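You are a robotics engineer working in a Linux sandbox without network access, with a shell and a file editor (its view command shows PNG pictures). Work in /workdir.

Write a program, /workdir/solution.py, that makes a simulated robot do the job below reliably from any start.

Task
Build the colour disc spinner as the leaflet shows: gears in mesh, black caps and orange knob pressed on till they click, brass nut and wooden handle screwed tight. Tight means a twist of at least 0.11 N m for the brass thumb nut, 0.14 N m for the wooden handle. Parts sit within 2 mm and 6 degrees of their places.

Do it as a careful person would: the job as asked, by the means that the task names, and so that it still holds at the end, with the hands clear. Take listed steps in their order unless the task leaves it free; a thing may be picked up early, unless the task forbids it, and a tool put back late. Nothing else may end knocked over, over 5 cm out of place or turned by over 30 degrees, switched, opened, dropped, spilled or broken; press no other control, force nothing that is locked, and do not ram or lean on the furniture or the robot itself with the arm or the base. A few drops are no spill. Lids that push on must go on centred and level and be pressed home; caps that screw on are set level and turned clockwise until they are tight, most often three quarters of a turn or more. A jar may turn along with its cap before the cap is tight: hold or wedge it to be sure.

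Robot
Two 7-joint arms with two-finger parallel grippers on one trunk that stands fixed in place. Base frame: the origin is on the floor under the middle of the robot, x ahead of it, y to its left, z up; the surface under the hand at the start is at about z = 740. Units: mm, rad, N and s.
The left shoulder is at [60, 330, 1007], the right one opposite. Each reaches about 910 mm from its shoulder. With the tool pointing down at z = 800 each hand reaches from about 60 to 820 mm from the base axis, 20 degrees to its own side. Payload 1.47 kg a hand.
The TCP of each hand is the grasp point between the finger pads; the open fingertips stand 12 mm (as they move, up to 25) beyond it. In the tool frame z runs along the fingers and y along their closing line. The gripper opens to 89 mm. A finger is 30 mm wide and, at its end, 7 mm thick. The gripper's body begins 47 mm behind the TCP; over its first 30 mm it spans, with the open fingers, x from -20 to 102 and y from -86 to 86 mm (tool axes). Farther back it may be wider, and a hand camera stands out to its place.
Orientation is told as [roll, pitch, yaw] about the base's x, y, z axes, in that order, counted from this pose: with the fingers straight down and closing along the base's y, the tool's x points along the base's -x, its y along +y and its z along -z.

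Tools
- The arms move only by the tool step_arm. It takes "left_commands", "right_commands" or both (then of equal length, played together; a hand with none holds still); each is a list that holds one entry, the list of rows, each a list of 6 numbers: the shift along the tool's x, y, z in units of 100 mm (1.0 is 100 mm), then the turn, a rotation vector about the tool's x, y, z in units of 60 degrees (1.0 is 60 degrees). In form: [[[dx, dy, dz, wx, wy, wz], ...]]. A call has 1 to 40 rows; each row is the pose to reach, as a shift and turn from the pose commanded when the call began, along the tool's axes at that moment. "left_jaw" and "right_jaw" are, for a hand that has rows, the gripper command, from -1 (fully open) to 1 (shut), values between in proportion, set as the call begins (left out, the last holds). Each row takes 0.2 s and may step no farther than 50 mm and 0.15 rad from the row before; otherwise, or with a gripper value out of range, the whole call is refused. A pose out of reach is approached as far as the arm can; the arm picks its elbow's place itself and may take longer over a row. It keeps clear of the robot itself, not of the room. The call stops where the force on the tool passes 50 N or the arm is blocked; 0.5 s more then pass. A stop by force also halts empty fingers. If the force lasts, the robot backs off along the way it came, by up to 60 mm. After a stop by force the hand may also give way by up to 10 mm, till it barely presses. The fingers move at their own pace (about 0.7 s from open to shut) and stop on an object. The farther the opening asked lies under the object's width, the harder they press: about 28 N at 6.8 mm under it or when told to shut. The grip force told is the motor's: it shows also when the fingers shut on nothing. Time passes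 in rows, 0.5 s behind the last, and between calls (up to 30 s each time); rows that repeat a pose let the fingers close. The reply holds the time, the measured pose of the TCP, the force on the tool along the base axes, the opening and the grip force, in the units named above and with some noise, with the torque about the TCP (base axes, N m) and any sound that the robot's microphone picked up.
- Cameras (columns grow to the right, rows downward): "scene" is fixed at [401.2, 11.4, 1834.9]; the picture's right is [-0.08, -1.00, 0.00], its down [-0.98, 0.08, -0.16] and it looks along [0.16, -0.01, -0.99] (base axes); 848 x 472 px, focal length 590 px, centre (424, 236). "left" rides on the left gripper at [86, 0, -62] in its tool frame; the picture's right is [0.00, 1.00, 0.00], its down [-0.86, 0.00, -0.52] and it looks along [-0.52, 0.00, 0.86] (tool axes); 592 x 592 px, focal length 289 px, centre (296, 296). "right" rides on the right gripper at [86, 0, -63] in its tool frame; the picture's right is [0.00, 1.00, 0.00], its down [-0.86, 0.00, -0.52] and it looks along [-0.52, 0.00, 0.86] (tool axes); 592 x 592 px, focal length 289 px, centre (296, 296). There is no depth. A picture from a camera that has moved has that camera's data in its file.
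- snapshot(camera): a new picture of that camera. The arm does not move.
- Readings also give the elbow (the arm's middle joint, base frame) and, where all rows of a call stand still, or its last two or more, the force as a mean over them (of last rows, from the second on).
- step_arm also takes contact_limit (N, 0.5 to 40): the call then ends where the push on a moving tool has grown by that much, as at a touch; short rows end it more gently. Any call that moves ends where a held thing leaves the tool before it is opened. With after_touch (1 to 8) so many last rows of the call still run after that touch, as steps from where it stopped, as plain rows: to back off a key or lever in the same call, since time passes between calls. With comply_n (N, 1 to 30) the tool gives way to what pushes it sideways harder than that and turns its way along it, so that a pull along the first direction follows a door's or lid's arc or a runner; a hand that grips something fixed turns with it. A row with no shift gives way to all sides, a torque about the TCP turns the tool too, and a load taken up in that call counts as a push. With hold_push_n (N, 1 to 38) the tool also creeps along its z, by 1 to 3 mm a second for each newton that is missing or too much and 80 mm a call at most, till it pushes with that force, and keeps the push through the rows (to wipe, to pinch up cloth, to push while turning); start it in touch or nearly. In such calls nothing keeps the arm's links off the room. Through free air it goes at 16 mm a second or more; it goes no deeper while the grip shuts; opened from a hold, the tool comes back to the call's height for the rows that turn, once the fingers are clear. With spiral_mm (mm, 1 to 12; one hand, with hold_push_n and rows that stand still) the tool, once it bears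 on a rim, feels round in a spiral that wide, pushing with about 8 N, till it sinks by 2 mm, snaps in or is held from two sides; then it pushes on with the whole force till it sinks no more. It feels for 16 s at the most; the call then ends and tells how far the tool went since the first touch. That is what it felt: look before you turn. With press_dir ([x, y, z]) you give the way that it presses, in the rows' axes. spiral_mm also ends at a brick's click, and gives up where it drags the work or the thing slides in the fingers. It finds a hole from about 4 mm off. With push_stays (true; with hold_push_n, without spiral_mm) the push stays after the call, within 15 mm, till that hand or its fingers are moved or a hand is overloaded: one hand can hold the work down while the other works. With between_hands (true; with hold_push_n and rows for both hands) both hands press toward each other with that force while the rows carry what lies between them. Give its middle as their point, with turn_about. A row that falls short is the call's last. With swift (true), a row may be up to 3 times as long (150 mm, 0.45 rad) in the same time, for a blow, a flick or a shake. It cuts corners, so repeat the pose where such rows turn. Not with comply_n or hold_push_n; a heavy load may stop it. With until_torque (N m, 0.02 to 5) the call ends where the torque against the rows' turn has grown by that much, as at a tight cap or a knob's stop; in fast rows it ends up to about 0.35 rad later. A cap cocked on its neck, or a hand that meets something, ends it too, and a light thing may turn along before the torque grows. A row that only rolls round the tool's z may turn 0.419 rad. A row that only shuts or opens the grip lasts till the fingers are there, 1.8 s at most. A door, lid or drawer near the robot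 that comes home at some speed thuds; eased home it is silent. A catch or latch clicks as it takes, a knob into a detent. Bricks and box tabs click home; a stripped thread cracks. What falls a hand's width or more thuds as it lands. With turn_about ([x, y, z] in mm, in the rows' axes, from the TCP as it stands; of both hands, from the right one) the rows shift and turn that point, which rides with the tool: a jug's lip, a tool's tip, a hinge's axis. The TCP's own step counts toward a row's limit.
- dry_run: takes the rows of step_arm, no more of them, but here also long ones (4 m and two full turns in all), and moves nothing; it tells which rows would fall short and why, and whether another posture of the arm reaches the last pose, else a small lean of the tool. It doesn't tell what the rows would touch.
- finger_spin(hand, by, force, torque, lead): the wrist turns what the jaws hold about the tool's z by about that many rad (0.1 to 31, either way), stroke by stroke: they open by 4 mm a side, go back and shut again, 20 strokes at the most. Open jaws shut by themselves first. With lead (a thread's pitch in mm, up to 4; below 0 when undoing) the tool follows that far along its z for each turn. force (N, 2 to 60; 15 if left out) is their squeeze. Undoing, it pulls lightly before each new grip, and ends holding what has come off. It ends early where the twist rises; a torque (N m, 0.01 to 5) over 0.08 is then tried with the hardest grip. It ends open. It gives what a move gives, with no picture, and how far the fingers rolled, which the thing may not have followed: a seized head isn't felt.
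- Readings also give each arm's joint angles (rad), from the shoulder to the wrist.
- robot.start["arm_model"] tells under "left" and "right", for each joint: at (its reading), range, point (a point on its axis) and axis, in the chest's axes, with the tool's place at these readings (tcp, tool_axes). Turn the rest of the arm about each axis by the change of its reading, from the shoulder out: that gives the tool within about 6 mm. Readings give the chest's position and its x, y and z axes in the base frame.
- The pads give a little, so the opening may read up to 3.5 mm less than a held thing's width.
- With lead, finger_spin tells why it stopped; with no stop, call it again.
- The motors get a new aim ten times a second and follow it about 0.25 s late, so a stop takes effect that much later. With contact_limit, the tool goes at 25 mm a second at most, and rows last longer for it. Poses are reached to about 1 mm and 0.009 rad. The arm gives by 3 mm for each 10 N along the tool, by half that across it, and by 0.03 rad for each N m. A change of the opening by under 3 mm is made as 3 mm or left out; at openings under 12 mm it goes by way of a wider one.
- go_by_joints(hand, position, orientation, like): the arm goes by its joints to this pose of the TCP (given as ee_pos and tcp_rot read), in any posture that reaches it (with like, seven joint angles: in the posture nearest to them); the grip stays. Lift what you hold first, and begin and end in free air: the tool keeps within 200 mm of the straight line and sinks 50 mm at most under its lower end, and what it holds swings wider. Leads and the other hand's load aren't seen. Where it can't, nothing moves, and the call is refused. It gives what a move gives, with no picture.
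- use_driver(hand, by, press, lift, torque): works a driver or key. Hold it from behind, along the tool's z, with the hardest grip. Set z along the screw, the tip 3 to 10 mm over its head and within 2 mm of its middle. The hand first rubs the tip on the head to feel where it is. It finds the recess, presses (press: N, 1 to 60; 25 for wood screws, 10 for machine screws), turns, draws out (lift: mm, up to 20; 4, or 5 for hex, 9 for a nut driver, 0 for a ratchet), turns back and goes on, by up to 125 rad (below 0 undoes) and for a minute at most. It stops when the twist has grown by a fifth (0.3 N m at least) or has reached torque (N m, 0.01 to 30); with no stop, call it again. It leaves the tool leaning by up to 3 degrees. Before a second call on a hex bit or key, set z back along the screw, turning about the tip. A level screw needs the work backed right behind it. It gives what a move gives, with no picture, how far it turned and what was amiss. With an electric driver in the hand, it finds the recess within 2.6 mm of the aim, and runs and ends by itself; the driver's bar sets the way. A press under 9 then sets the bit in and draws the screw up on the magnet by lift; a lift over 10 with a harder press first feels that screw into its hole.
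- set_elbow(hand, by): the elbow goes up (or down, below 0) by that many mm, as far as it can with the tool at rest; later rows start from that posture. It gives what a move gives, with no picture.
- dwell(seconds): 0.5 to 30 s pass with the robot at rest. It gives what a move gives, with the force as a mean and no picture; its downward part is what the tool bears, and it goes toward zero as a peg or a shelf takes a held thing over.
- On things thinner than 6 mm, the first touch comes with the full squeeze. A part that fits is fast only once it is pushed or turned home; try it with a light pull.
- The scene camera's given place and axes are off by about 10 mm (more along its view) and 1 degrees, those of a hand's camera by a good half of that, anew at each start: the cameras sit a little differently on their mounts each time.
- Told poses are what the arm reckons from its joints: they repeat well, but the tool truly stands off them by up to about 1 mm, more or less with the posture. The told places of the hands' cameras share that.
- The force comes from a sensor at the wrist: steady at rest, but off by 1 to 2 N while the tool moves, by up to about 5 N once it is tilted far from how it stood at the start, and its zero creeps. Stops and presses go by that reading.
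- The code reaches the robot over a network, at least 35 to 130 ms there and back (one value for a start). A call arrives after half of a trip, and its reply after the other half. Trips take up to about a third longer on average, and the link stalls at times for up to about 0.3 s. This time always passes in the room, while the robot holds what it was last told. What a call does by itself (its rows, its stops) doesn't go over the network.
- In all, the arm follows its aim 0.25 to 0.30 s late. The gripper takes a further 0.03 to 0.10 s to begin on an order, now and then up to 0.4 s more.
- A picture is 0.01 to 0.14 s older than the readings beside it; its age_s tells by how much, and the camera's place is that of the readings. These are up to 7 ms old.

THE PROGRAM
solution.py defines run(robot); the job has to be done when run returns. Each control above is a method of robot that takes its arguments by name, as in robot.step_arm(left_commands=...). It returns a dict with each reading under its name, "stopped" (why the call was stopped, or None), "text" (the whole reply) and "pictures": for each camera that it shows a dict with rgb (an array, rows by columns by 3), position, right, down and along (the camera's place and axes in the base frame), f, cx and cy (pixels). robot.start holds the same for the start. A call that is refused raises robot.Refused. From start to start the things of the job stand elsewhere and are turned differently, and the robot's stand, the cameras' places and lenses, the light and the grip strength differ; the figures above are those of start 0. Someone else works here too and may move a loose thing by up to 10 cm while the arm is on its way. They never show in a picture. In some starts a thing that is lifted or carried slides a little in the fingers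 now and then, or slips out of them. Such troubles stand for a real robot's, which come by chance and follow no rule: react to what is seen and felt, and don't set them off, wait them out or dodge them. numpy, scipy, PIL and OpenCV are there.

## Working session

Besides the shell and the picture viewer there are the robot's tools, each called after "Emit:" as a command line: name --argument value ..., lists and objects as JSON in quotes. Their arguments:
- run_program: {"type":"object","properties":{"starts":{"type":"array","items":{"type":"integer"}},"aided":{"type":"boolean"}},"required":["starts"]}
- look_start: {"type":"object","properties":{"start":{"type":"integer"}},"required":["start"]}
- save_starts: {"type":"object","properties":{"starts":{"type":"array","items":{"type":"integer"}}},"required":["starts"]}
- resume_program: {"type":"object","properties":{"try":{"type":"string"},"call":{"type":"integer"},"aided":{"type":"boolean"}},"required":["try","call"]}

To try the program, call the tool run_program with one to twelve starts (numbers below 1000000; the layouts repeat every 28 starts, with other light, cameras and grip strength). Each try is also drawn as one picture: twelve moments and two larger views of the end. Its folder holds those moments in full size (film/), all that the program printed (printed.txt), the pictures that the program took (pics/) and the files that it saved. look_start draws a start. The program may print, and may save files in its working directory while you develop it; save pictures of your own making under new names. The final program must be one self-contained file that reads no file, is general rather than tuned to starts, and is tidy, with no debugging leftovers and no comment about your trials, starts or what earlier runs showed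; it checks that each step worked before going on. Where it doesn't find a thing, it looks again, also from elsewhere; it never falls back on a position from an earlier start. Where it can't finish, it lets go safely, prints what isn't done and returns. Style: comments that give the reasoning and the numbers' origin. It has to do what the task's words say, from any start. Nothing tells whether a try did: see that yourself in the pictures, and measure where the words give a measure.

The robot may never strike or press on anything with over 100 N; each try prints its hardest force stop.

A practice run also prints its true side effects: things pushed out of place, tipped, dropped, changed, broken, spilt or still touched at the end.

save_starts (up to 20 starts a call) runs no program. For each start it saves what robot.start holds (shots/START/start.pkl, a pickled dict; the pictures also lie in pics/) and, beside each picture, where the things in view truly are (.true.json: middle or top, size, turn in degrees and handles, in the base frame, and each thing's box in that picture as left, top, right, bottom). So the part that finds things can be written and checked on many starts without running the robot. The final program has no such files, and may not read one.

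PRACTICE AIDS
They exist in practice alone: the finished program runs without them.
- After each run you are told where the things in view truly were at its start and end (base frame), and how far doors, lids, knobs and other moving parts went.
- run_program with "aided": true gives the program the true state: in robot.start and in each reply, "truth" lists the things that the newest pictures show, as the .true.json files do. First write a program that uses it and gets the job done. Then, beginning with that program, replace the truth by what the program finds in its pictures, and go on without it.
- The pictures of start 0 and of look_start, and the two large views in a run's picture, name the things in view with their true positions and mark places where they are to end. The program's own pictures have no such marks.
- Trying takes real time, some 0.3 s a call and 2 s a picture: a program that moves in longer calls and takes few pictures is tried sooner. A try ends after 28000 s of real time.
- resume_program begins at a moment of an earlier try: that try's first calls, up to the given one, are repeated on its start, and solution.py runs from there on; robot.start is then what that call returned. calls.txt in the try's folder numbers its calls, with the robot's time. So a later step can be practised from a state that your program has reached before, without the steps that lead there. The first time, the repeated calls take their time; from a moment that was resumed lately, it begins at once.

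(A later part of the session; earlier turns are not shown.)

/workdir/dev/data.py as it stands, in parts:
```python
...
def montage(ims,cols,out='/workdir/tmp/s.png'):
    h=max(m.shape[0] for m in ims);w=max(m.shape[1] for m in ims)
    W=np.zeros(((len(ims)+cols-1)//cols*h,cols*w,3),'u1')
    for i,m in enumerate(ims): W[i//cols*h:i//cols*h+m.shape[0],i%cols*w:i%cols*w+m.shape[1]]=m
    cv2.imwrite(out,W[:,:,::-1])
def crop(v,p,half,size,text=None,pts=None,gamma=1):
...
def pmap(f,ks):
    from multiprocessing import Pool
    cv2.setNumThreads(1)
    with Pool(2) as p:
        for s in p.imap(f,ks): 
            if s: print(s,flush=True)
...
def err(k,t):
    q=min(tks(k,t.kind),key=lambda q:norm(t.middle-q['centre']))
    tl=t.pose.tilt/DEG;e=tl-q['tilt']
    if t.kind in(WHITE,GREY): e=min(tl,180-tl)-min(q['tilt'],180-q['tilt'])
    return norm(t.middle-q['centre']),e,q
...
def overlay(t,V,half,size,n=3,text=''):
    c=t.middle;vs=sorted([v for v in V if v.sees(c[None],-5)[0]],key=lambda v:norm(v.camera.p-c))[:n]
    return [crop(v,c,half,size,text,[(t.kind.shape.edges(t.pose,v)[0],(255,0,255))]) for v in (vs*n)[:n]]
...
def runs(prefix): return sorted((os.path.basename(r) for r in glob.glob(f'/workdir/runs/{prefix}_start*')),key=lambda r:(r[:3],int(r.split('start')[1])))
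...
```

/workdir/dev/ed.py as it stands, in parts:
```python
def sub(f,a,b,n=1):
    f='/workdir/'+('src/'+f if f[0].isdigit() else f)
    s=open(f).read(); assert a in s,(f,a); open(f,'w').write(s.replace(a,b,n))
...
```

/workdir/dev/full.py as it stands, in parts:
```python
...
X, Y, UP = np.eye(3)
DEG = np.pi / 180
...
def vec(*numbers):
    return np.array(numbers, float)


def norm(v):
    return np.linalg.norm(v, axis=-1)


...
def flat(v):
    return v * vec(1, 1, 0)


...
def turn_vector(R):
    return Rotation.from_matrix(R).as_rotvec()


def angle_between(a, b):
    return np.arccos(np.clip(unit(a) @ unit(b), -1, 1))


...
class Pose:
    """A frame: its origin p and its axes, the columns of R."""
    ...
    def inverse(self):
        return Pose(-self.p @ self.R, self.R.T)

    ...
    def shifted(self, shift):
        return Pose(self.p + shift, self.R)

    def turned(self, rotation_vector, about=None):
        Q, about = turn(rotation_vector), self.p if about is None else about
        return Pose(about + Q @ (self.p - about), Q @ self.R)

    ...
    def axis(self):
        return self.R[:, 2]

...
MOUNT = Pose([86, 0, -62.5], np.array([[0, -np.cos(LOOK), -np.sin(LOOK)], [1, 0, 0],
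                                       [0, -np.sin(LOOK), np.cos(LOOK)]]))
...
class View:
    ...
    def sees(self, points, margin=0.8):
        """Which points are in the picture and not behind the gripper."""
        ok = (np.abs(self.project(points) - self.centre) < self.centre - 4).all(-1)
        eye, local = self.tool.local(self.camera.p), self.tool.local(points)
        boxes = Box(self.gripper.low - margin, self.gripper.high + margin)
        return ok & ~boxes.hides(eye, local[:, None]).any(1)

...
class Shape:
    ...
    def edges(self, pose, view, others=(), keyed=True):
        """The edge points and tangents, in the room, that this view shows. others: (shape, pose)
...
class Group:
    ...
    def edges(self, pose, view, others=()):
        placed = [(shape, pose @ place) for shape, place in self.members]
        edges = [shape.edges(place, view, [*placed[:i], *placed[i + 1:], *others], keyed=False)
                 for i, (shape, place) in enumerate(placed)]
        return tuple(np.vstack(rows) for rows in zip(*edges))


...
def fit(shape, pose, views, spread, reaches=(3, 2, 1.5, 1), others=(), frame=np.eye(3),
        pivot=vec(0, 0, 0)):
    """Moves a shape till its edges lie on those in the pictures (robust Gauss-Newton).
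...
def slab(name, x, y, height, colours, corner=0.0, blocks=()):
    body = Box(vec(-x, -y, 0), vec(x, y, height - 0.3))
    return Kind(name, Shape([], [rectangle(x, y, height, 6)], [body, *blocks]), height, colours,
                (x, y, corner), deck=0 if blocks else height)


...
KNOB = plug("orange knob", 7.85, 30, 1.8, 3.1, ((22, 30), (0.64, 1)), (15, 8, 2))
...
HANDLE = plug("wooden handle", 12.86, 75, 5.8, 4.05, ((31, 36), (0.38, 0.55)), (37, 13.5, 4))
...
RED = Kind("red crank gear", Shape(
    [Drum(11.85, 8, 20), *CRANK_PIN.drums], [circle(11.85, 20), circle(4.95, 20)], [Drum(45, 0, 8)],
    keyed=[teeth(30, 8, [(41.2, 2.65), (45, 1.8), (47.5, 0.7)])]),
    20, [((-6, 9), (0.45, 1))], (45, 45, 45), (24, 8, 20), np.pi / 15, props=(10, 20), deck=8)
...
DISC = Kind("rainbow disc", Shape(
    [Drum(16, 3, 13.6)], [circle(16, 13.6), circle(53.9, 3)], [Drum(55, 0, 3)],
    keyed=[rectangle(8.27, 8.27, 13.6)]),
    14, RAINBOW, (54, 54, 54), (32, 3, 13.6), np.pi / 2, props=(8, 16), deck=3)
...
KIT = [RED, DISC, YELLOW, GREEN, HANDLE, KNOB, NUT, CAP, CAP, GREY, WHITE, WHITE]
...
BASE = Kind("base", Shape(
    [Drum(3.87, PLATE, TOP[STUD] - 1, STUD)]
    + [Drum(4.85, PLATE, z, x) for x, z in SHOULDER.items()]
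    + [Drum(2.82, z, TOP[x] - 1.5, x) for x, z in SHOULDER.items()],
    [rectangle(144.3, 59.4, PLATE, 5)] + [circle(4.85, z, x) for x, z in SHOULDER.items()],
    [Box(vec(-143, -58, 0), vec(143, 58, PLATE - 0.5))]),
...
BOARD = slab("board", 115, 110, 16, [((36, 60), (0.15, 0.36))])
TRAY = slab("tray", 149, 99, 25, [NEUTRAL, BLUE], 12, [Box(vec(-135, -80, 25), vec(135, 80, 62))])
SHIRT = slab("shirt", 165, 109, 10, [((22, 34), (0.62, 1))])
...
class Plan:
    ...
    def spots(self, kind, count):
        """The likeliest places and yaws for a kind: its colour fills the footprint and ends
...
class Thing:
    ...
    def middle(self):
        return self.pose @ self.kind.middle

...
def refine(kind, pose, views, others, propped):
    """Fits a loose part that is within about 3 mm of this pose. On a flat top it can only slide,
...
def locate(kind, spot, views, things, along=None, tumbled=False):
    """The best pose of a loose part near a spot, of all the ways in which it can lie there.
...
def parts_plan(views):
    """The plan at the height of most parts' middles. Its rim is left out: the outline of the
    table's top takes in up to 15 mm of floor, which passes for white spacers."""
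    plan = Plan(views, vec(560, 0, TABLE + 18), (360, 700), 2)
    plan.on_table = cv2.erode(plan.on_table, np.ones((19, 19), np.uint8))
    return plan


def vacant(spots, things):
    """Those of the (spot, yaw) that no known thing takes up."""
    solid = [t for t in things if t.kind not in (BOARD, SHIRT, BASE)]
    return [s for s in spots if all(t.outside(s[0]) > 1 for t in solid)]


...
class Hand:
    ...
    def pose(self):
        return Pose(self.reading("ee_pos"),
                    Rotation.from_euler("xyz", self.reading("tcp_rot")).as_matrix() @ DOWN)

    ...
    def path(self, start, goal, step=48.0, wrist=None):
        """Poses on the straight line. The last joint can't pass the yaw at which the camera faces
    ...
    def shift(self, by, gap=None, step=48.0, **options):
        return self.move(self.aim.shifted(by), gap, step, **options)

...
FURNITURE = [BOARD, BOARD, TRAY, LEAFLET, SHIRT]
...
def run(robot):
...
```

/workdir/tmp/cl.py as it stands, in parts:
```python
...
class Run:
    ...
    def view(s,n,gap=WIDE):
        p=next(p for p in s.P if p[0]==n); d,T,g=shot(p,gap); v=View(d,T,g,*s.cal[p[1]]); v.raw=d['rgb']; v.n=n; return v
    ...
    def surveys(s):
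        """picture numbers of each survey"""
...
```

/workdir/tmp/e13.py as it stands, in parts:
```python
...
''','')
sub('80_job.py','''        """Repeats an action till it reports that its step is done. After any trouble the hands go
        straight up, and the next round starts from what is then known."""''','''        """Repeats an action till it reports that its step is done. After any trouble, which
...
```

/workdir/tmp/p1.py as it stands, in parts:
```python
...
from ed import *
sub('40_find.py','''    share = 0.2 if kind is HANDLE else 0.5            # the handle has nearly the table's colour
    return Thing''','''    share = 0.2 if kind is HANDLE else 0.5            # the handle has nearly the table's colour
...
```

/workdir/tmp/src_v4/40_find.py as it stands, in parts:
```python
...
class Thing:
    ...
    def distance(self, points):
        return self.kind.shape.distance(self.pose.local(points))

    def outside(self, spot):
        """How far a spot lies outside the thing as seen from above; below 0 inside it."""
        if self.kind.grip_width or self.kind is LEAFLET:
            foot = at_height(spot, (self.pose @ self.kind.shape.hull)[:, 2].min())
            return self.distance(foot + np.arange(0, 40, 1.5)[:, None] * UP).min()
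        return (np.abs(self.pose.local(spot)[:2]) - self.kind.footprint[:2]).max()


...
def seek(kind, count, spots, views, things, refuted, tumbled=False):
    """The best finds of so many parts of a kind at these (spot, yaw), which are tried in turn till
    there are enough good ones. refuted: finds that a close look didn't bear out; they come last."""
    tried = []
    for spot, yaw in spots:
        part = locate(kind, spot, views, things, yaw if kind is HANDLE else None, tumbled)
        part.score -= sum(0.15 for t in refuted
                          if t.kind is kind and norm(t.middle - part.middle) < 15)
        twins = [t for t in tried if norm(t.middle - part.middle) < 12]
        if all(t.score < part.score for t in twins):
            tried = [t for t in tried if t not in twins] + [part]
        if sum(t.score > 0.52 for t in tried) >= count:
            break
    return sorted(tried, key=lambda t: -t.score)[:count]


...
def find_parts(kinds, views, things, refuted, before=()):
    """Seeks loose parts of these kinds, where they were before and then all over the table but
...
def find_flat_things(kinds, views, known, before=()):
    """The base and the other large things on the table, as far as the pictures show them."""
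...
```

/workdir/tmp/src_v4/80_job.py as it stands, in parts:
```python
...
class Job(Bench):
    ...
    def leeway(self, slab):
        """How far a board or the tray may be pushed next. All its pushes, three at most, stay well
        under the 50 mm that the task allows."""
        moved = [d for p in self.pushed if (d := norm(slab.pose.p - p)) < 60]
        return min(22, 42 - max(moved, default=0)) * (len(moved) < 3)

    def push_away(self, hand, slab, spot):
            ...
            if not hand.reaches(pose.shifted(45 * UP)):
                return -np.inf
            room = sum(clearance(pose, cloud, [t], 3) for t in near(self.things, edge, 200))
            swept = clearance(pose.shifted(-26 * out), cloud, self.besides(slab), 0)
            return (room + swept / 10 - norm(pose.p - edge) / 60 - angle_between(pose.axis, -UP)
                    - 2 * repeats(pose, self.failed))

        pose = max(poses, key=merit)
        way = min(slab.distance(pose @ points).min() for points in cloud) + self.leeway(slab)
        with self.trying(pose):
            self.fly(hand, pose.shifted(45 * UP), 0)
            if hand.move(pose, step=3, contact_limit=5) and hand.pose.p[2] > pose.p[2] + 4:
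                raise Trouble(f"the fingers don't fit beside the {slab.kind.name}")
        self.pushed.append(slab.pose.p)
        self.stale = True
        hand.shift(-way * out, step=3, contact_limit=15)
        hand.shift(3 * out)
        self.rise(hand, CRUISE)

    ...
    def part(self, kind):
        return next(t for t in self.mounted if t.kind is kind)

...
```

View /workdir/tmp/a.png

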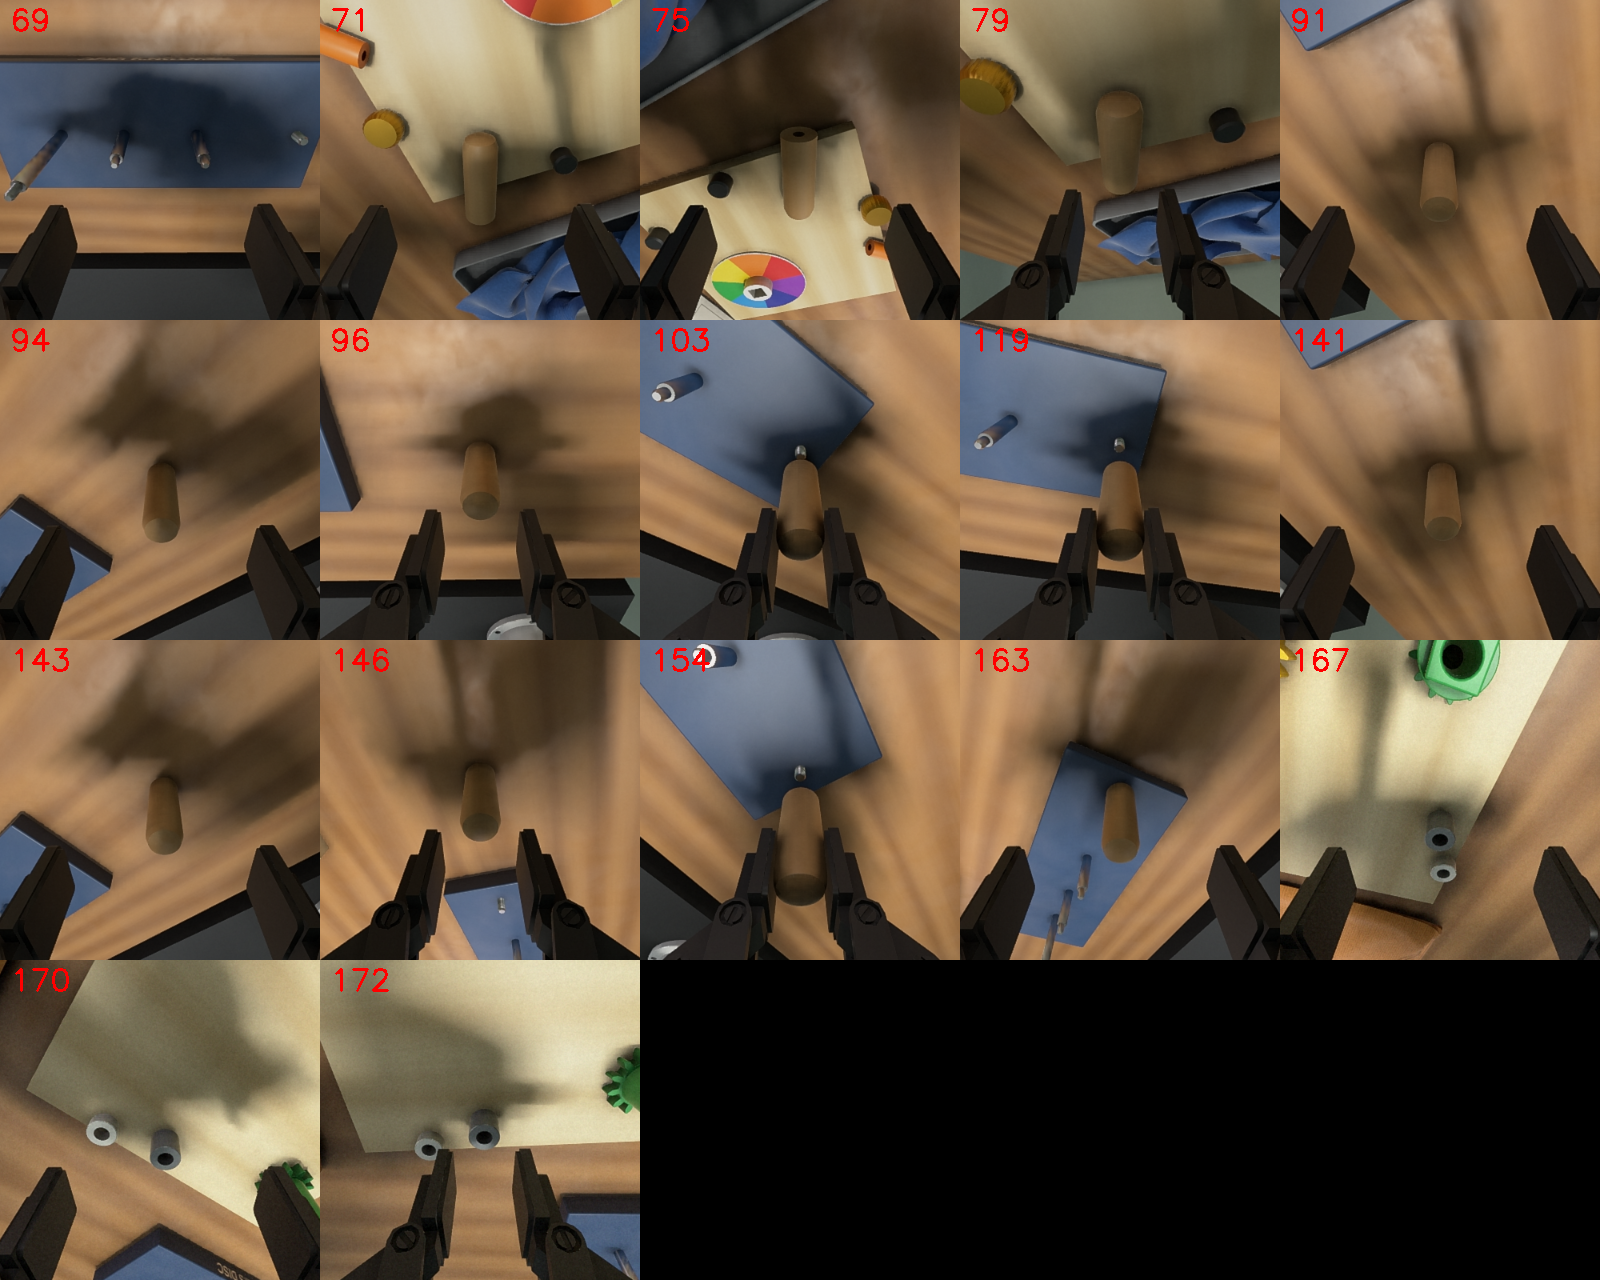

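```bash
cd /workdir; cat src/60_grasp.py; sed -n 78,150p runs/035_start218/calls.txt | tr '\n' ';'
```

```text
# ---------------------------------------------------------------------------------------------
# Choosing how to take a part
# ---------------------------------------------------------------------------------------------

LEANS = -70 * DEG, 35 * DEG      # beyond these, the gripper's body or the camera nears the table


class Hold:
    """How a part sits between the pads, and what can be done with it so.
    grip: the part's pose in the tool frame. lean: the hand's lean to set it down at; None if it
    can go straight onto the base. cost: 10 for each time it is still to be set down, and less
    than that for a poor hold."""

    def __init__(self, grip, width, lean, cost):
        self.grip, self.width, self.lean, self.cost = grip, width, lean, cost
        self.tries = 0

    def give_up(self):
        """The part is to be set down on the table, upright unless it was to be turned anyway."""
        if self.lean is None:
            slant = np.arctan2(self.grip.axis[0], -self.grip.axis[2])
            self.lean = np.clip(-slant, *LEANS)


def set_down(kind, grip, width, slant):
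    """The lean at which to set down a part whose top points slant away from the tool's back,
    toward the camera, and the cost of that. None if no lean will do."""
    topples = np.arctan2(kind.footprint[1], kind.height / 2)    # the tilt at which it falls over
    lying = kind.tilts[1] * DEG if len(kind.tilts) > 1 else np.nan
    share = 0.6 if kind.deck else 0.4    # let go within this share of that, it settles on its face
    for tilt, times in ((0, 1), (lying, 2), (-lying, 2), (np.pi, 3)):
        lean = np.clip(wrap(tilt - slant), *LEANS)
        askew, up = abs(wrap(tilt - slant - lean)), attitude(0, lean)[2]
        if (askew < share * (np.pi / 2 - topples if times == 2 else topples)
                and (fingertips(width) @ up).min() > (grip @ kind.shape.hull @ up).min() + 1):
            return lean, 10 * times + 8 * askew
    return None


def fingertips(gap):
    return np.array([(x, s * (gap / 2 + y), pad_end(gap) + 0.8)
                     for x in (-16, 0, 16) for y in (0, 7.5) for s in (1, -1)])


def on_pad(points, width):
    """How far points lie within the pad's outline, whose corners are cut off."""
    x, depth = np.abs(points[..., 0]), pad_end(width) - points[..., 2]
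    return np.minimum(np.minimum(15 - x, depth), (depth + 12 - x) / np.sqrt(2))


PAD_PLACES = [(x, depth) for x in (0, -4, 4, -8, 8, -11, 11, -13.5, 13.5)
              for depth in (0.5, 1.5, 2.5, 3.5, 5, 6.5, 8, 10, 12)]


@cache
def side_holds(kind, section, degrees):
    """Holds on a round section of a part, with its axis at this slant in the plane of the pads."""
    (width, low, high), slant, holds = section, degrees * DEG, []
    R, length = turn(-Y * slant) @ DOWN, min(high - low, 24)
    for middle in np.unique(np.linspace(low + length / 2, high - length / 2, 3)):
        for x, depth in PAD_PLACES:
            grip = Pose(vec(x, 0, pad_end(width) - depth) - R[:, 2] * middle, R)
            within = on_pad(grip @ (np.arange(low + 0.5, high)[:, None] * UP), width)
            contact = np.clip(within / 4, 0, 1).sum()       # mm of line; its outer 4 mm count less
            if contact < 3 or within.max() < 2.4:
                continue
            cost = 20 / min(contact, 20) + abs(x) / 10 + 2 * (middle < kind.height / 3)
            # A part that is screwed on has to lie on the tool's axis.
            if (degrees == 0 and middle - depth - 0.8 > kind.grip_from + 1.5
                    and abs(x) <= (0 if kind in (HANDLE, NUT) else 8)):
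                holds.append(Hold(grip, width, None, cost + abs(x) / 4 - middle / 30))
            elif way := set_down(kind, grip, width, slant):
                holds.append(Hold(grip, width, way[0], cost + way[1]))
    return holds


def end_holds(kind, lean):
    """Holds on a lying part's two ends."""
    R, holds = turn(-X * np.pi / 2), []
    for x, depth in PAD_PLACES:
        middle = vec(x, 0, pad_end(kind.height) - depth)
        within, up = on_pad(middle, kind.height), attitude(0, lean)[2]
        foot = middle @ up - kind.grip_width / 2
        if within > 1 and (fingertips(kind.height) @ up).min() > foot + 1:
            grip = Pose(middle - R @ kind.middle, R)
            holds.append(Hold(grip, kind.height, lean, 22 + 6 / min(within, 6)))
    return holds


def ways_to_take(part):
    """(tool pose, hold) for all the ways in which the hand could come at a part from above."""
    kind, poses = part.kind, [part.pose]
    if kind in (WHITE, GREY):                               # either end may go first
        poses.append(part.pose.turned(np.pi * part.pose.R[:, 0], part.middle))
    for pose in poses:
        standing = abs(pose.axis[2]) > 0.9
        level = unit(np.cross(pose.axis, X if standing else UP))
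        for spin in range(0, 360, 15) if standing else [*range(-30, 31, 15), *range(150, 211, 15)]:
            closing = turn(pose.axis * spin * DEG) @ level
            frame = Pose(pose.p, np.c_[np.cross(closing, pose.axis), closing, pose.axis])
            for degrees in range(-175, 181, 5):
                R = frame.R @ DOWN @ turn(Y * degrees * DEG)
                if R[2, 2] < -np.cos(56 * DEG):
                    yield from ((Pose(frame.p - R @ h.grip.p, R), h) for section in kind.sections
                                for h in side_holds(kind, section, degrees))
    if not kind.period and abs(part.pose.axis[2]) < 0.75:
        for pose in (part.pose, part.pose.turned(np.pi * part.pose.R[:, 0], part.middle)):
            down = unit(pose.axis[2] * pose.axis - UP)
            for lean in np.arange(-45, 31, 15) * DEG:
                R = np.c_[np.cross(pose.axis, down), pose.axis, down] @ turn(Y * -lean)
                yield from ((Pose(pose.p - R @ h.grip.p, R), h) for h in end_holds(kind, lean))


def retreat(pose):
    """The way up that runs between the pads."""
    closing = pose.R[:, 1]
    return unit(UP - closing * closing[2])


def repeats(pose, failed):
    """How many of the failed tool poses lie within 40 mm and 22 degrees of this one."""
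    return sum(norm(p.p - pose.p) < 40 and np.trace(p.R.T @ pose.R) > 2.85 for p in failed)


def choose_grasp(hand, part, things, failed=()):
    """The best (tool pose, hold, opening) to take a part with, or None. failed: tool poses that
    did not work."""
    ways = list(ways_to_take(part))
    close, around = near(things, part.middle, 70), near(things, part.middle)
    if not ways:
        return None
    tips = np.array([pose @ fingertips(hold.width + 6) for pose, hold in ways])
    free = np.min([tips[..., 2] - TABLE] + [t.distance(tips) for t in close], (0, 2)) > 0.6
    ranked = []
    for pose, hold in (way for way, ok in zip(ways, free) if ok):
        cost = hold.cost + 4 * angle_between(pose.axis, -UP) ** 2 + 6 * abs(pose.R[2, 1])
        cost += 8 * repeats(pose, failed)
        ranked.append((cost, pose, hold))
    best, least = None, np.inf
    for cost, pose, hold in sorted(ranked, key=lambda r: r[0]):
        if cost > least:
            break
        back = retreat(pose)
        if not (hand.reaches(pose) and hand.reaches(pose.shifted(45 * back))
                and clearance(pose, hand_cloud(hold.width + 2), around, 1) > 0.6):
            continue
        for gap in (min(hold.width + extra, WIDE) for extra in (14, 10, 6)):
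            # Heights are well known, so the fingers may come near what is below them.
            room = clearance(pose, hand_cloud(gap), around, 1)
            if room > 0.6:
                room = min(clearance(pose.shifted(d * back), hand_cloud(gap), around, 5)
                           for d in (4.5, 15, 30, 45))
            total = cost + 0.4 * (5 - room) ** 2 + max(hand.strain(pose)[1] - 120 * DEG, 0)
            if room > 1.2 and total < least:
                best, least = (pose, hold, gap), total
    return best
78 163.4 s snapshot;79 164.5 s step_arm;80 167.0 s step_arm;81 168.1 s step_arm;82 169.8 s step_arm;83 173.3 s step_arm;84 173.4 s snapshot;85 174.4 s step_arm;86 175.4 s step_arm;87 176.4 s step_arm;88 179.9 s step_arm;89 181.1 s step_arm;90 184.6 s step_arm;91 185.7 s step_arm;92 189.2 s step_arm;93 190.2 s step_arm;94 193.7 s step_arm;95 194.8 s step_arm;96 196.7 s step_arm;97 198.6 s step_arm;98 198.7 s snapshot;99 199.7 s step_arm;100 200.8 s step_arm;101 202.0 s step_arm;102 205.5 s step_arm;103 206.6 s step_arm;104 210.1 s step_arm;105 211.2 s step_arm;106 214.8 s step_arm;107 215.9 s step_arm;108 219.4 s step_arm;109 220.5 s step_arm;110 222.4 s step_arm;111 227.1 s step_arm;112 230.4 s step_arm;113 231.5 s step_arm;114 232.7 s step_arm;115 234.9 s step_arm;116 235.0 s snapshot;117 240.0 s step_arm;118 240.1 s snapshot;119 248.3 s step_arm;120 248.4 s snapshot;121 249.4 s step_arm;122 251.9 s step_arm;123 253.2 s step_arm;124 254.9 s step_arm;125 261.4 s step_arm;126 263.5 s step_arm;127 263.7 s snapshot;128 264.7 s step_arm;129 265.8 s step_arm;130 267.8 s step_arm;131 337.0 s finger_spin;132 337.9 s step_arm;133 339.4 s step_arm;134 341.0 s step_arm;135 341.2 s snapshot;136 345.6 s step_arm;137 347.0 s go_by_joints;138 350.0 s step_arm;139 350.1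 s snapshot;140 355.2 s step_arm;141 355.3 s snapshot;142 359.8 s step_arm;143 359.9 s snapshot;144 360.9 s step_arm;145 363.4 s step_arm;146 364.4 s step_arm;147 366.1 s step_arm;148 369.8 s step_arm;149 370.0 s snapshot;150 371.1 s step_arm;
```

```bash
cd /workdir; cat > tmp/k2.py <<'EOF'
from data import *
sys.path.insert(0,'tmp')
from cl import Run
r=Run('035_start218')
print({h:(m.p-MOUNT.p,turn_vector(m.R@MOUNT.R.T)/DEG) for h,(m,g) in r.cal.items()})
ims=[]
for ins,hov,aims in (((91,94),96,(103,119)),((141,143),146,(154,))):
    V=[r.view(n) for n in ins]
    spot=V[0].tool@vec(-14,0,58)*1; 
    size=HANDLE.size; spot=V[0].tool.p-V[0].tool.R@(vec(14,0,-58)*max(1,0.8+size/70))
    t=locate(HANDLE,spot,V,[]); print('inspect',spot,t.middle,t.pose.tilt/DEG,t.score)
    ims+=overlay(t,V,90,400,2)
    v=r.view(hov,40); s=refine(HANDLE,t.pose,[v],[],False); print(' hover',v.tool.p,v.tool.axis,s.middle-t.middle,s.score)
    ims+=overlay(s,[v],90,400,1)
    g=v.tool.shifted(-45*UP).inverse()@t.pose; print(' grip',g.p,g.axis)
    for n in aims:
        v=r.view(n,25); held=v.tool@Pose(g.p*(0,0,1),g.R)
        best=max((fit(HANDLE.shape,held.shifted(d*UP).turned(v.tool.R[:,1]*a*DEG,v.tool.p),[v],[3,0.2,3,0.002,0.1,0.002],(3,2,1.5,1),(),v.tool.R,UP*60) for d in range(-14,6,2) for a in (-6,-3,0,3,6)),key=lambda f:f.score)
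        q=v.tool.inverse()@best.pose; print('  ',n,v.tool.p,v.tool.axis,'fit',q.p,q.axis[:2]/DEG,best.score)
        ims.append(crop(v,best.pose@(45*UP),110,400,str(n),[(HANDLE.shape.edges(best.pose,v)[0],(255,0,255)),(HANDLE.shape.edges(held,v)[0],(0,255,0))]))
montage(ims,5,'tmp/a.png')
EOF
dev/py tmp/k2.py
```

```text
{'left': (array([-0.35, -1.07, -2.5 ]), array([0.27, 0.23, 0.51])), 'right': (array([ 1.65,  0.42, -6.04]), array([0.  , 0.45, 0.41]))}
inspect [ 369.89 -259.6   777.48] [ 369.06 -259.14  777.46] 0.04110991714428168 0.4454115212734215
 hover [ 368.73 -259.41  854.87] [-0. -0. -1.] [ 0.48 -0.42  0.03] 0.3367060103611607
 grip [ 0.35 -0.36 69.91] [-0.  0. -1.]
   103 [ 373.46 -129.55  860.22] [ 0.  0. -1.] fit [-0.31  0.11 83.  ] [1.61 0.06] 0.6034645483977322
   119 [ 369.57 -125.73  871.83] [ 0.01  0.   -1.  ] fit [-1.67 -0.14 82.97] [2.52 0.13] 0.6202292380532338
inspect [ 369.43 -259.14  781.55] [ 369.82 -262.09  777.51] 0.17355394598088425 0.41738526955654104
 hover [ 370.06 -262.76  854.16] [-0. -0. -1.] [ 0.25 -0.78 -0.03] 0.34081193186534203
 grip [-0.54  0.35 69.16] [-0.  0. -1.]
   154 [ 377.44 -134.71  858.15] [ 0.    0.01 -1.  ] fit [ 1.01  0.17 68.68] [0.42 0.04] 0.5502852133642079
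```

View /workdir/tmp/a.png

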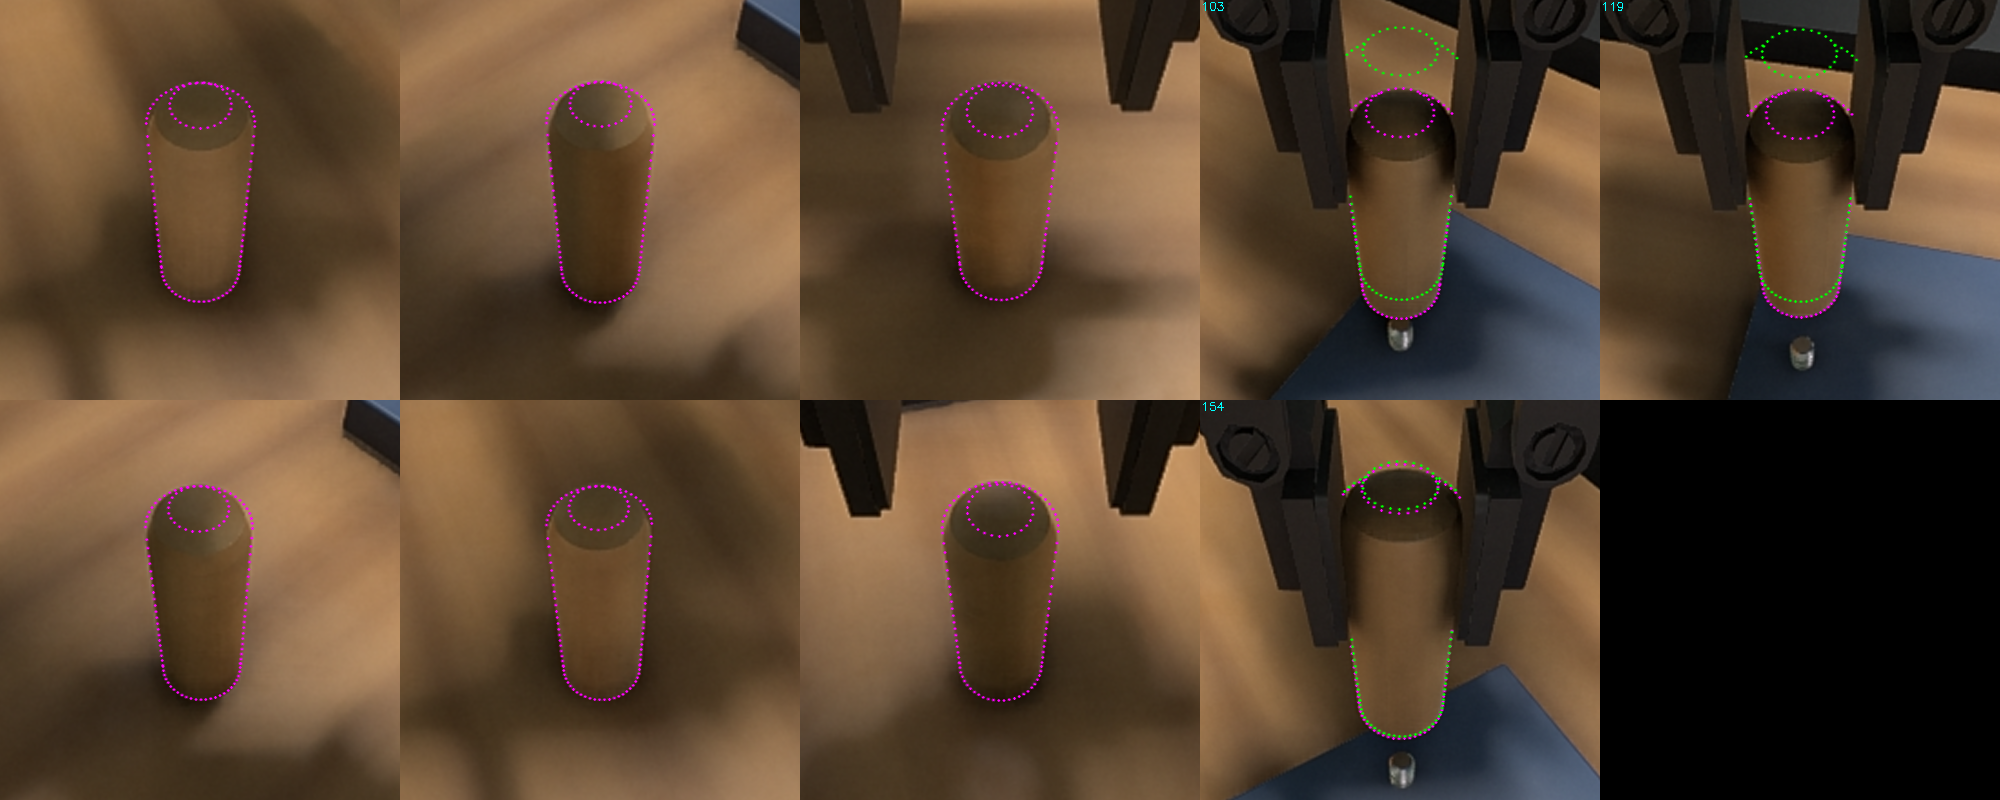

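```bash
cd /workdir; cat > tmp/p2.py <<'EOF'
import sys; sys.path.insert(0,'dev')
from ed import *
sub('40_find.py','''    there are enough good ones. refuted: finds that a close look didn't bear out; they come last."""
''','''    there are enough good ones. refuted: finds that a close look didn't bear out; they come last.
    So does a knob on the shirt, whose hem has the knob's colour and width."""
''')
sub('40_find.py','''                          if t.kind is kind and norm(t.middle - part.middle) < 15)
''','''                          if t.kind is kind and norm(t.middle - part.middle) < 15)
        part.score -= sum(0.15 for t in things
                          if kind is KNOB and t.kind is SHIRT and t.outside(part.middle) < 5)
''')
sub('80_job.py','''        way = min(slab.distance(pose @ points).min() for points in cloud) + self.leeway(slab)
''','''        gap = min(slab.distance(pose @ points).min() for points in cloud)
        way = gap + self.leeway(slab)
''')
sub('80_job.py','''        hand.shift(-way * out, step=3, contact_limit=15)
''','''        hand.shift(-way * out, step=3, contact_limit=15)
        slab.pose = slab.pose.shifted(-out * max((pose.p - hand.pose.p) @ out - gap, 0))
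''')
EOF
python3 tmp/p2.py; cat > tmp/k3.py <<'EOF'
from data import *
sys.path.insert(0,'tmp')
from cl import Run
r=Run('035_start226'); S=r.surveys(); before=[]
push={1:(BOARD,(0,21,0)),2:(TRAY,(0,-19,0)),4:(TRAY,(0,-21,0))}
for i,ns in enumerate(S):
    V=[r.view(n) for n in ns]
    if i in push:
        t=min((t for t in before if t.kind is push[i][0]),key=lambda t:t.pose.p[1]); t.pose=t.pose.shifted(vec(*push[i][1]))
    W=find_flat_things([BASE],V,[]); W+=find_flat_things(FURNITURE,V,W,before); before=W[1:]
    print(ns[0],[(t.kind.name,t.pose.p.round()[:2],float(round(t.score,2))) for t in W])
    print('    ',[(t.middle,t.score) for t in find_parts([KNOB],V,W,[])])
EOF
dev/py tmp/k3.py
```

```text
9 [('base', array([670., -46.]), 0.6), ('board', array([681., 238.]), 0.65), ('board', array([ 678., -337.]), 0.68), ('tray', array([ 683., -585.]), 0.7), ('leaflet', array([ 829., -121.]), 0.62), ('shirt', array([696., 504.]), 0.38)]
     [(array([ 775.46, -467.14,  747.83]), np.float64(0.4778126599158197))]
328 [('base', array([401.,  -0.]), 0.46), ('board', array([681., 238.]), 0.7), ('board', array([ 679., -317.]), 0.75), ('tray', array([ 683., -585.]), 0.71), ('leaflet', array([ 829., -121.]), 0.74), ('shirt', array([695., 505.]), 0.43)]
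     [(array([ 775.66, -466.74,  747.82]), np.float64(0.5355678049900446))]
369 [('base', array([402.,   0.]), 0.45), ('board', array([681., 238.]), 0.79), ('board', array([ 679., -316.]), 0.59), ('tray', array([ 684., -601.]), 0.76), ('leaflet', array([ 829., -122.]), 0.74), ('shirt', array([695., 511.]), 0.43)]
     [(array([ 775.4 , -466.97,  747.84]), np.float64(0.3927480109347516))]
439 [('base', array([402.,  -0.]), 0.48), ('board', array([681., 238.]), 0.76), ('board', array([ 680., -317.]), 0.7), ('tray', array([ 684., -601.]), 0.73), ('leaflet', array([ 829., -121.]), 0.6), ('shirt', array([695., 509.]), 0.3)]
     [(array([ 775.49, -467.02,  747.82]), np.float64(0.4356896149435058))]
481 [('base', array([401.,  -1.]), 0.48), ('board', array([681., 238.]), 0.77), ('board', array([ 679., -316.]), 0.72), ('tray', array([ 684., -623.]), 0.72), ('leaflet', array([ 829., -121.]), 0.76), ('shirt', array([694., 510.]), 0.33)]
     [(array([ 775.3 , -466.98,  747.83]), np.float64(0.5141224714118402))]
```

```bash
cd /workdir; cat > tmp/k4.py <<'EOF'
from data import *
sys.path.insert(0,'tmp')
from cl import Run
def one(run):
    k=int(run.split('start')[1])%28; r=Run(run); ns=r.surveys()[0]
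    V=[r.view(n) for n in ns]
    W=find_flat_things([BASE],V,[]); W+=find_flat_things(FURNITURE,V,W)
    P=find_parts(list(KIT),V,W,[])
    bad=[f'{t.kind.name} s={t.score:.2f} at {t.middle.round()} err {err(k,t)[0]:.0f} tilt {err(k,t)[1]:.0f}' for t in P if err(k,t)[0]>7 or abs(err(k,t)[1])>20]
    miss=list(KIT)+[BASE]+FURNITURE
    for t in P+W: miss.remove(t.kind)
    lo=min(P,key=lambda t:t.score)
    return f'{run} n={len(ns)} min {lo.kind.name} {lo.score:.2f} miss {[m.name for m in miss]} {bad}'
pmap(one,runs('032')+runs('034')+runs('035'))
EOF
T=570 dev/py tmp/k4.py
```

```text
032_start200 n=13 min short white spacer 0.48 miss [] []
032_start201 n=13 min short white spacer 0.49 miss [] []
032_start202 n=13 min black cap 0.56 miss [] []
032_start203 n=13 min black cap 0.44 miss [] []
032_start204 n=13 min short white spacer 0.56 miss [] []
032_start205 n=13 min orange knob 0.54 miss [] []
032_start206 n=13 min black cap 0.61 miss [] []
032_start207 n=13 min tall grey spacer 0.64 miss [] []
032_start208 n=13 min short white spacer 0.57 miss [] []
034_start209 n=13 min short white spacer 0.57 miss [] []
034_start210 n=13 min black cap 0.52 miss [] []
034_start211 n=13 min black cap 0.59 miss [] []
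034_start212 n=13 min black cap 0.49 miss [] []
034_start213 n=13 min black cap 0.52 miss [] []
034_start214 n=13 min short white spacer 0.59 miss [] []
034_start215 n=13 min short white spacer 0.56 miss [] []
034_start216 n=13 min black cap 0.46 miss [] []
034_start217 n=13 min black cap 0.58 miss ['wooden handle'] []
035_start218 n=13 min wooden handle 0.51 miss [] []
035_start219 n=13 min black cap 0.59 miss [] []
035_start220 n=13 min wooden handle 0.52 miss [] []
035_start221 n=13 min short white spacer 0.54 miss [] []
035_start222 n=13 min short white spacer 0.51 miss [] []
035_start223 n=13 min short white spacer 0.62 miss [] []
035_start224 n=13 min orange knob 0.48 miss [] []
035_start225 n=13 min black cap 0.56 miss [] []
035_start226 n=13 min black cap 0.48 miss [] []
```

```bash
cd /workdir; cat > tmp/k5.py <<'EOF'
from data import *
sys.path.insert(0,'tmp')
from cl import Run
r=Run('034_start217'); S=r.surveys(); print(S); ims=[]
H=vec(847,-426,753)
for ns in S[:3]:
    V=[r.view(n) for n in ns]
    W=find_flat_things([BASE],V,[]); W+=find_flat_things(FURNITURE,V,W)
    W+=find_parts([RED,DISC],V,W,[])
    sp=vacant(parts_plan(V).spots(HANDLE,60),W)
    print(ns[0],'rank',[i for i,s in enumerate(sp) if norm(flat(s[0]-H))<25], 'views',[v.n for v in V if v.sees(H[None],-5)[0]])
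    for s,y in sp[:6]+[(H,None)]:
        t=locate(HANDLE,s,V,W,y); print('   ',s[:2],t.middle,f'{t.score:.2f}',t.propped)
    ims+=overlay(t,V,70,400,2) if t.score else []
montage(ims,4,'tmp/a.png')
EOF
dev/py tmp/k5.py
```

```text
[[9, 11, 14, 16, 18, 21, 23, 35, 37, 40, 42, 44, 47], [83, 85, 87, 90, 92, 94, 96, 101, 103, 105, 108, 110, 112], [253, 255, 257, 259, 261, 263, 265, 268, 270, 272, 274, 277, 279], [441, 443, 445, 447, 449, 451, 453, 458, 460, 462, 464, 466, 468]]
9 rank [0] views [37]
    [ 848. -424.] [ 849.07 -426.12  752.87] 0.34 False
    [ 708. -466.] [ 708.24 -464.11  767.55] 0.35 True
    [ 528. -258.] [ 528.8  -257.04  768.92] 0.15 False
    [ 560. -466.] [ 560.55 -462.83  770.24] 0.25 True
    [ 602. -466.] [ 603.26 -463.66  766.9 ] 0.30 True
    [ 466. -634.] [ 463.28 -627.47  752.88] 0.20 False
    [ 847. -426.] [ 849.07 -426.13  752.86] 0.33 False
83 rank [0] views [103]
    [ 848. -422.] [ 849.94 -425.97  752.87] 0.28 False
    [ 528. -258.] [ 527.51 -260.57  768.95] 0.24 False
    [ 544. -700.] [ 526.   -718.    752.86] 0.01 False
    [ 680. -470.] [ 674.42 -469.28  762.59] 0.19 True
    [724. 244.] [711.58 235.29 769.08] 0.14 False
    [ 662. -416.] [ 658.61 -419.61  768.85] 0.15 False
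    [ 847. -426.] [ 849.92 -425.96  752.88] 0.28 False
253 rank [] views [270]
    [ 528. -258.] [ 528.3  -250.52  768.68] 0.13 False
    [568. 318.] [569.47 316.54 768.74] 0.13 False
    [ 544. -464.] [ 551.54 -456.84  779.6 ] 0.21 True
    [ 694. -230.] [ 701.94 -221.28  768.83] 0.13 False
    [ 694. -466.] [ 692.35 -463.48  764.84] 0.23 True
    [708. 244.] [723.6  249.78 785.63] 0.15 True
    [ 847. -426.] [ 832.77 -419.93  752.85] 0.04 False
```

View /workdir/tmp/a.png

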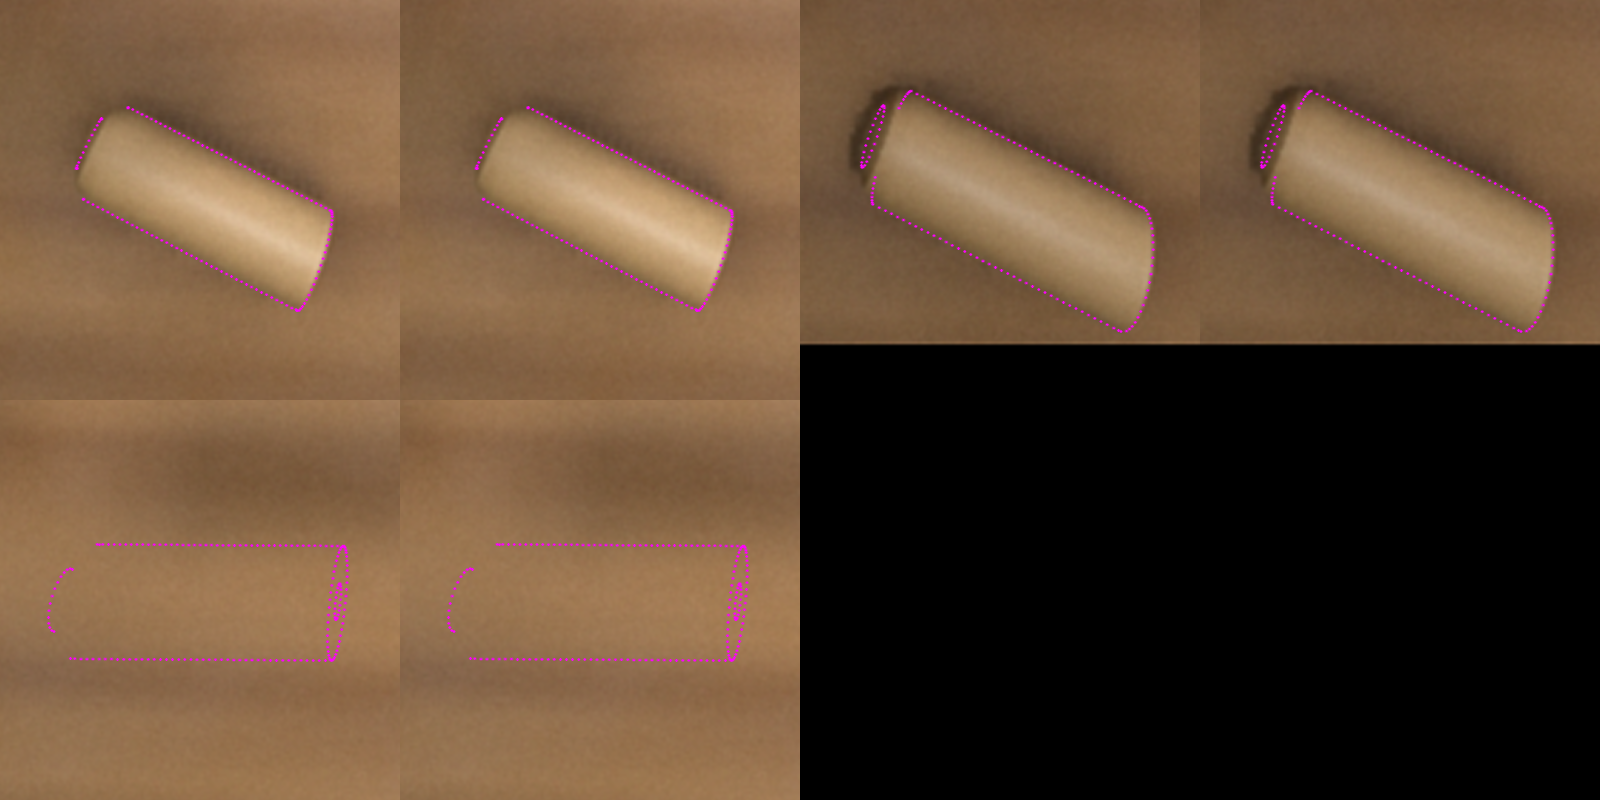

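```bash
cd /workdir; cat > tmp/k6.py <<'EOF'
from data import *
sys.path.insert(0,'tmp')
from cl import Run
def one(run):
    r=Run(run); P=r.P; out=[]
    off=vec(14,0,-58)*max(1,0.8+HANDLE.size/70); V0=None
    for a,b in zip(P[17:60],P[18:61]):
        if a[1]!=b[1]: continue
        for s1,s2 in product((1,1.35,1.8),repeat=2):
            p,q=a[2].p-a[2].R@off*s1,b[2].p-b[2].R@off*s2
            if norm(p-q)<2.5 and angle_between(a[2].R[:,0],b[2].R[:,0])>0.5 and 745<p[2]<785:
                if V0 is None:
                    V0=[r.view(n) for n in r.surveys()[0]]; W=find_flat_things([BASE],V0,[]); W=find_flat_things(FURNITURE,V0,W)
                V=[r.view(a[0]),r.view(b[0])]; t=locate(HANDLE,p,V,W)
                out.append(f'z{t.middle[2]:.0f}:{t.score:.2f}')
                break
    return f'{run} {out}'
pmap(one,runs('032')+runs('034')+runs('035'))
EOF
T=570 dev/py tmp/k6.py
```

```text
032_start200 ['z753:0.56', 'z753:0.49', 'z778:0.45']
032_start201 ['z769:0.51', 'z777:0.42', 'z776:0.16', 'z769:0.19', 'z769:0.11']
032_start202 ['z778:0.48']
032_start203 ['z769:0.42', 'z778:0.47']
032_start204 ['z753:0.57', 'z753:0.46', 'z778:0.42']
032_start205 ['z769:0.51', 'z778:0.45']
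032_start206 ['z769:0.65', 'z778:0.48', 'z769:0.16']
032_start207 ['z753:0.52', 'z778:0.44', 'z769:0.17', 'z777:0.08', 'z800:0.13']
032_start208 ['z769:0.59', 'z778:0.46', 'z794:0.12', 'z782:0.10']
034_start209 ['z769:0.53', 'z777:0.51']
034_start210 ['z769:0.58', 'z777:0.47', 'z790:0.15']
034_start211 ['z753:0.56', 'z778:0.48']
034_start212 ['z778:0.44', 'z769:0.12', 'z753:0.10']
034_start213 ['z769:0.53', 'z778:0.38', 'z769:0.12', 'z769:0.10']
034_start214 ['z769:0.53', 'z778:0.47', 'z794:0.13']
034_start215 ['z769:0.56', 'z778:0.48']
034_start216 ['z769:0.56', 'z778:0.50', 'z794:0.14']
034_start217 ['z753:0.21', 'z778:0.45']
035_start218 ['z769:0.54', 'z777:0.45', 'z778:0.42', 'z794:0.17', 'z793:0.20']
035_start219 ['z753:0.58', 'z753:0.48', 'z778:0.51', 'z769:0.17', 'z777:0.13']
035_start220 ['z769:0.58', 'z753:0.53', 'z777:0.40', 'z793:0.11', 'z789:0.08']
035_start221 ['z778:0.55', 'z769:0.09', 'z777:0.12', 'z793:0.09']
035_start222 ['z769:0.52', 'z778:0.40', 'z763:0.12', 'z781:0.13', 'z779:0.14']
035_start223 ['z769:0.49', 'z778:0.44', 'z769:0.14', 'z753:0.12']
035_start224 ['z768:0.48', 'z778:0.40']
035_start225 ['z769:0.58', 'z777:0.45']
035_start226 ['z769:0.57', 'z777:0.34', 'z788:0.14', 'z753:0.09']
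```

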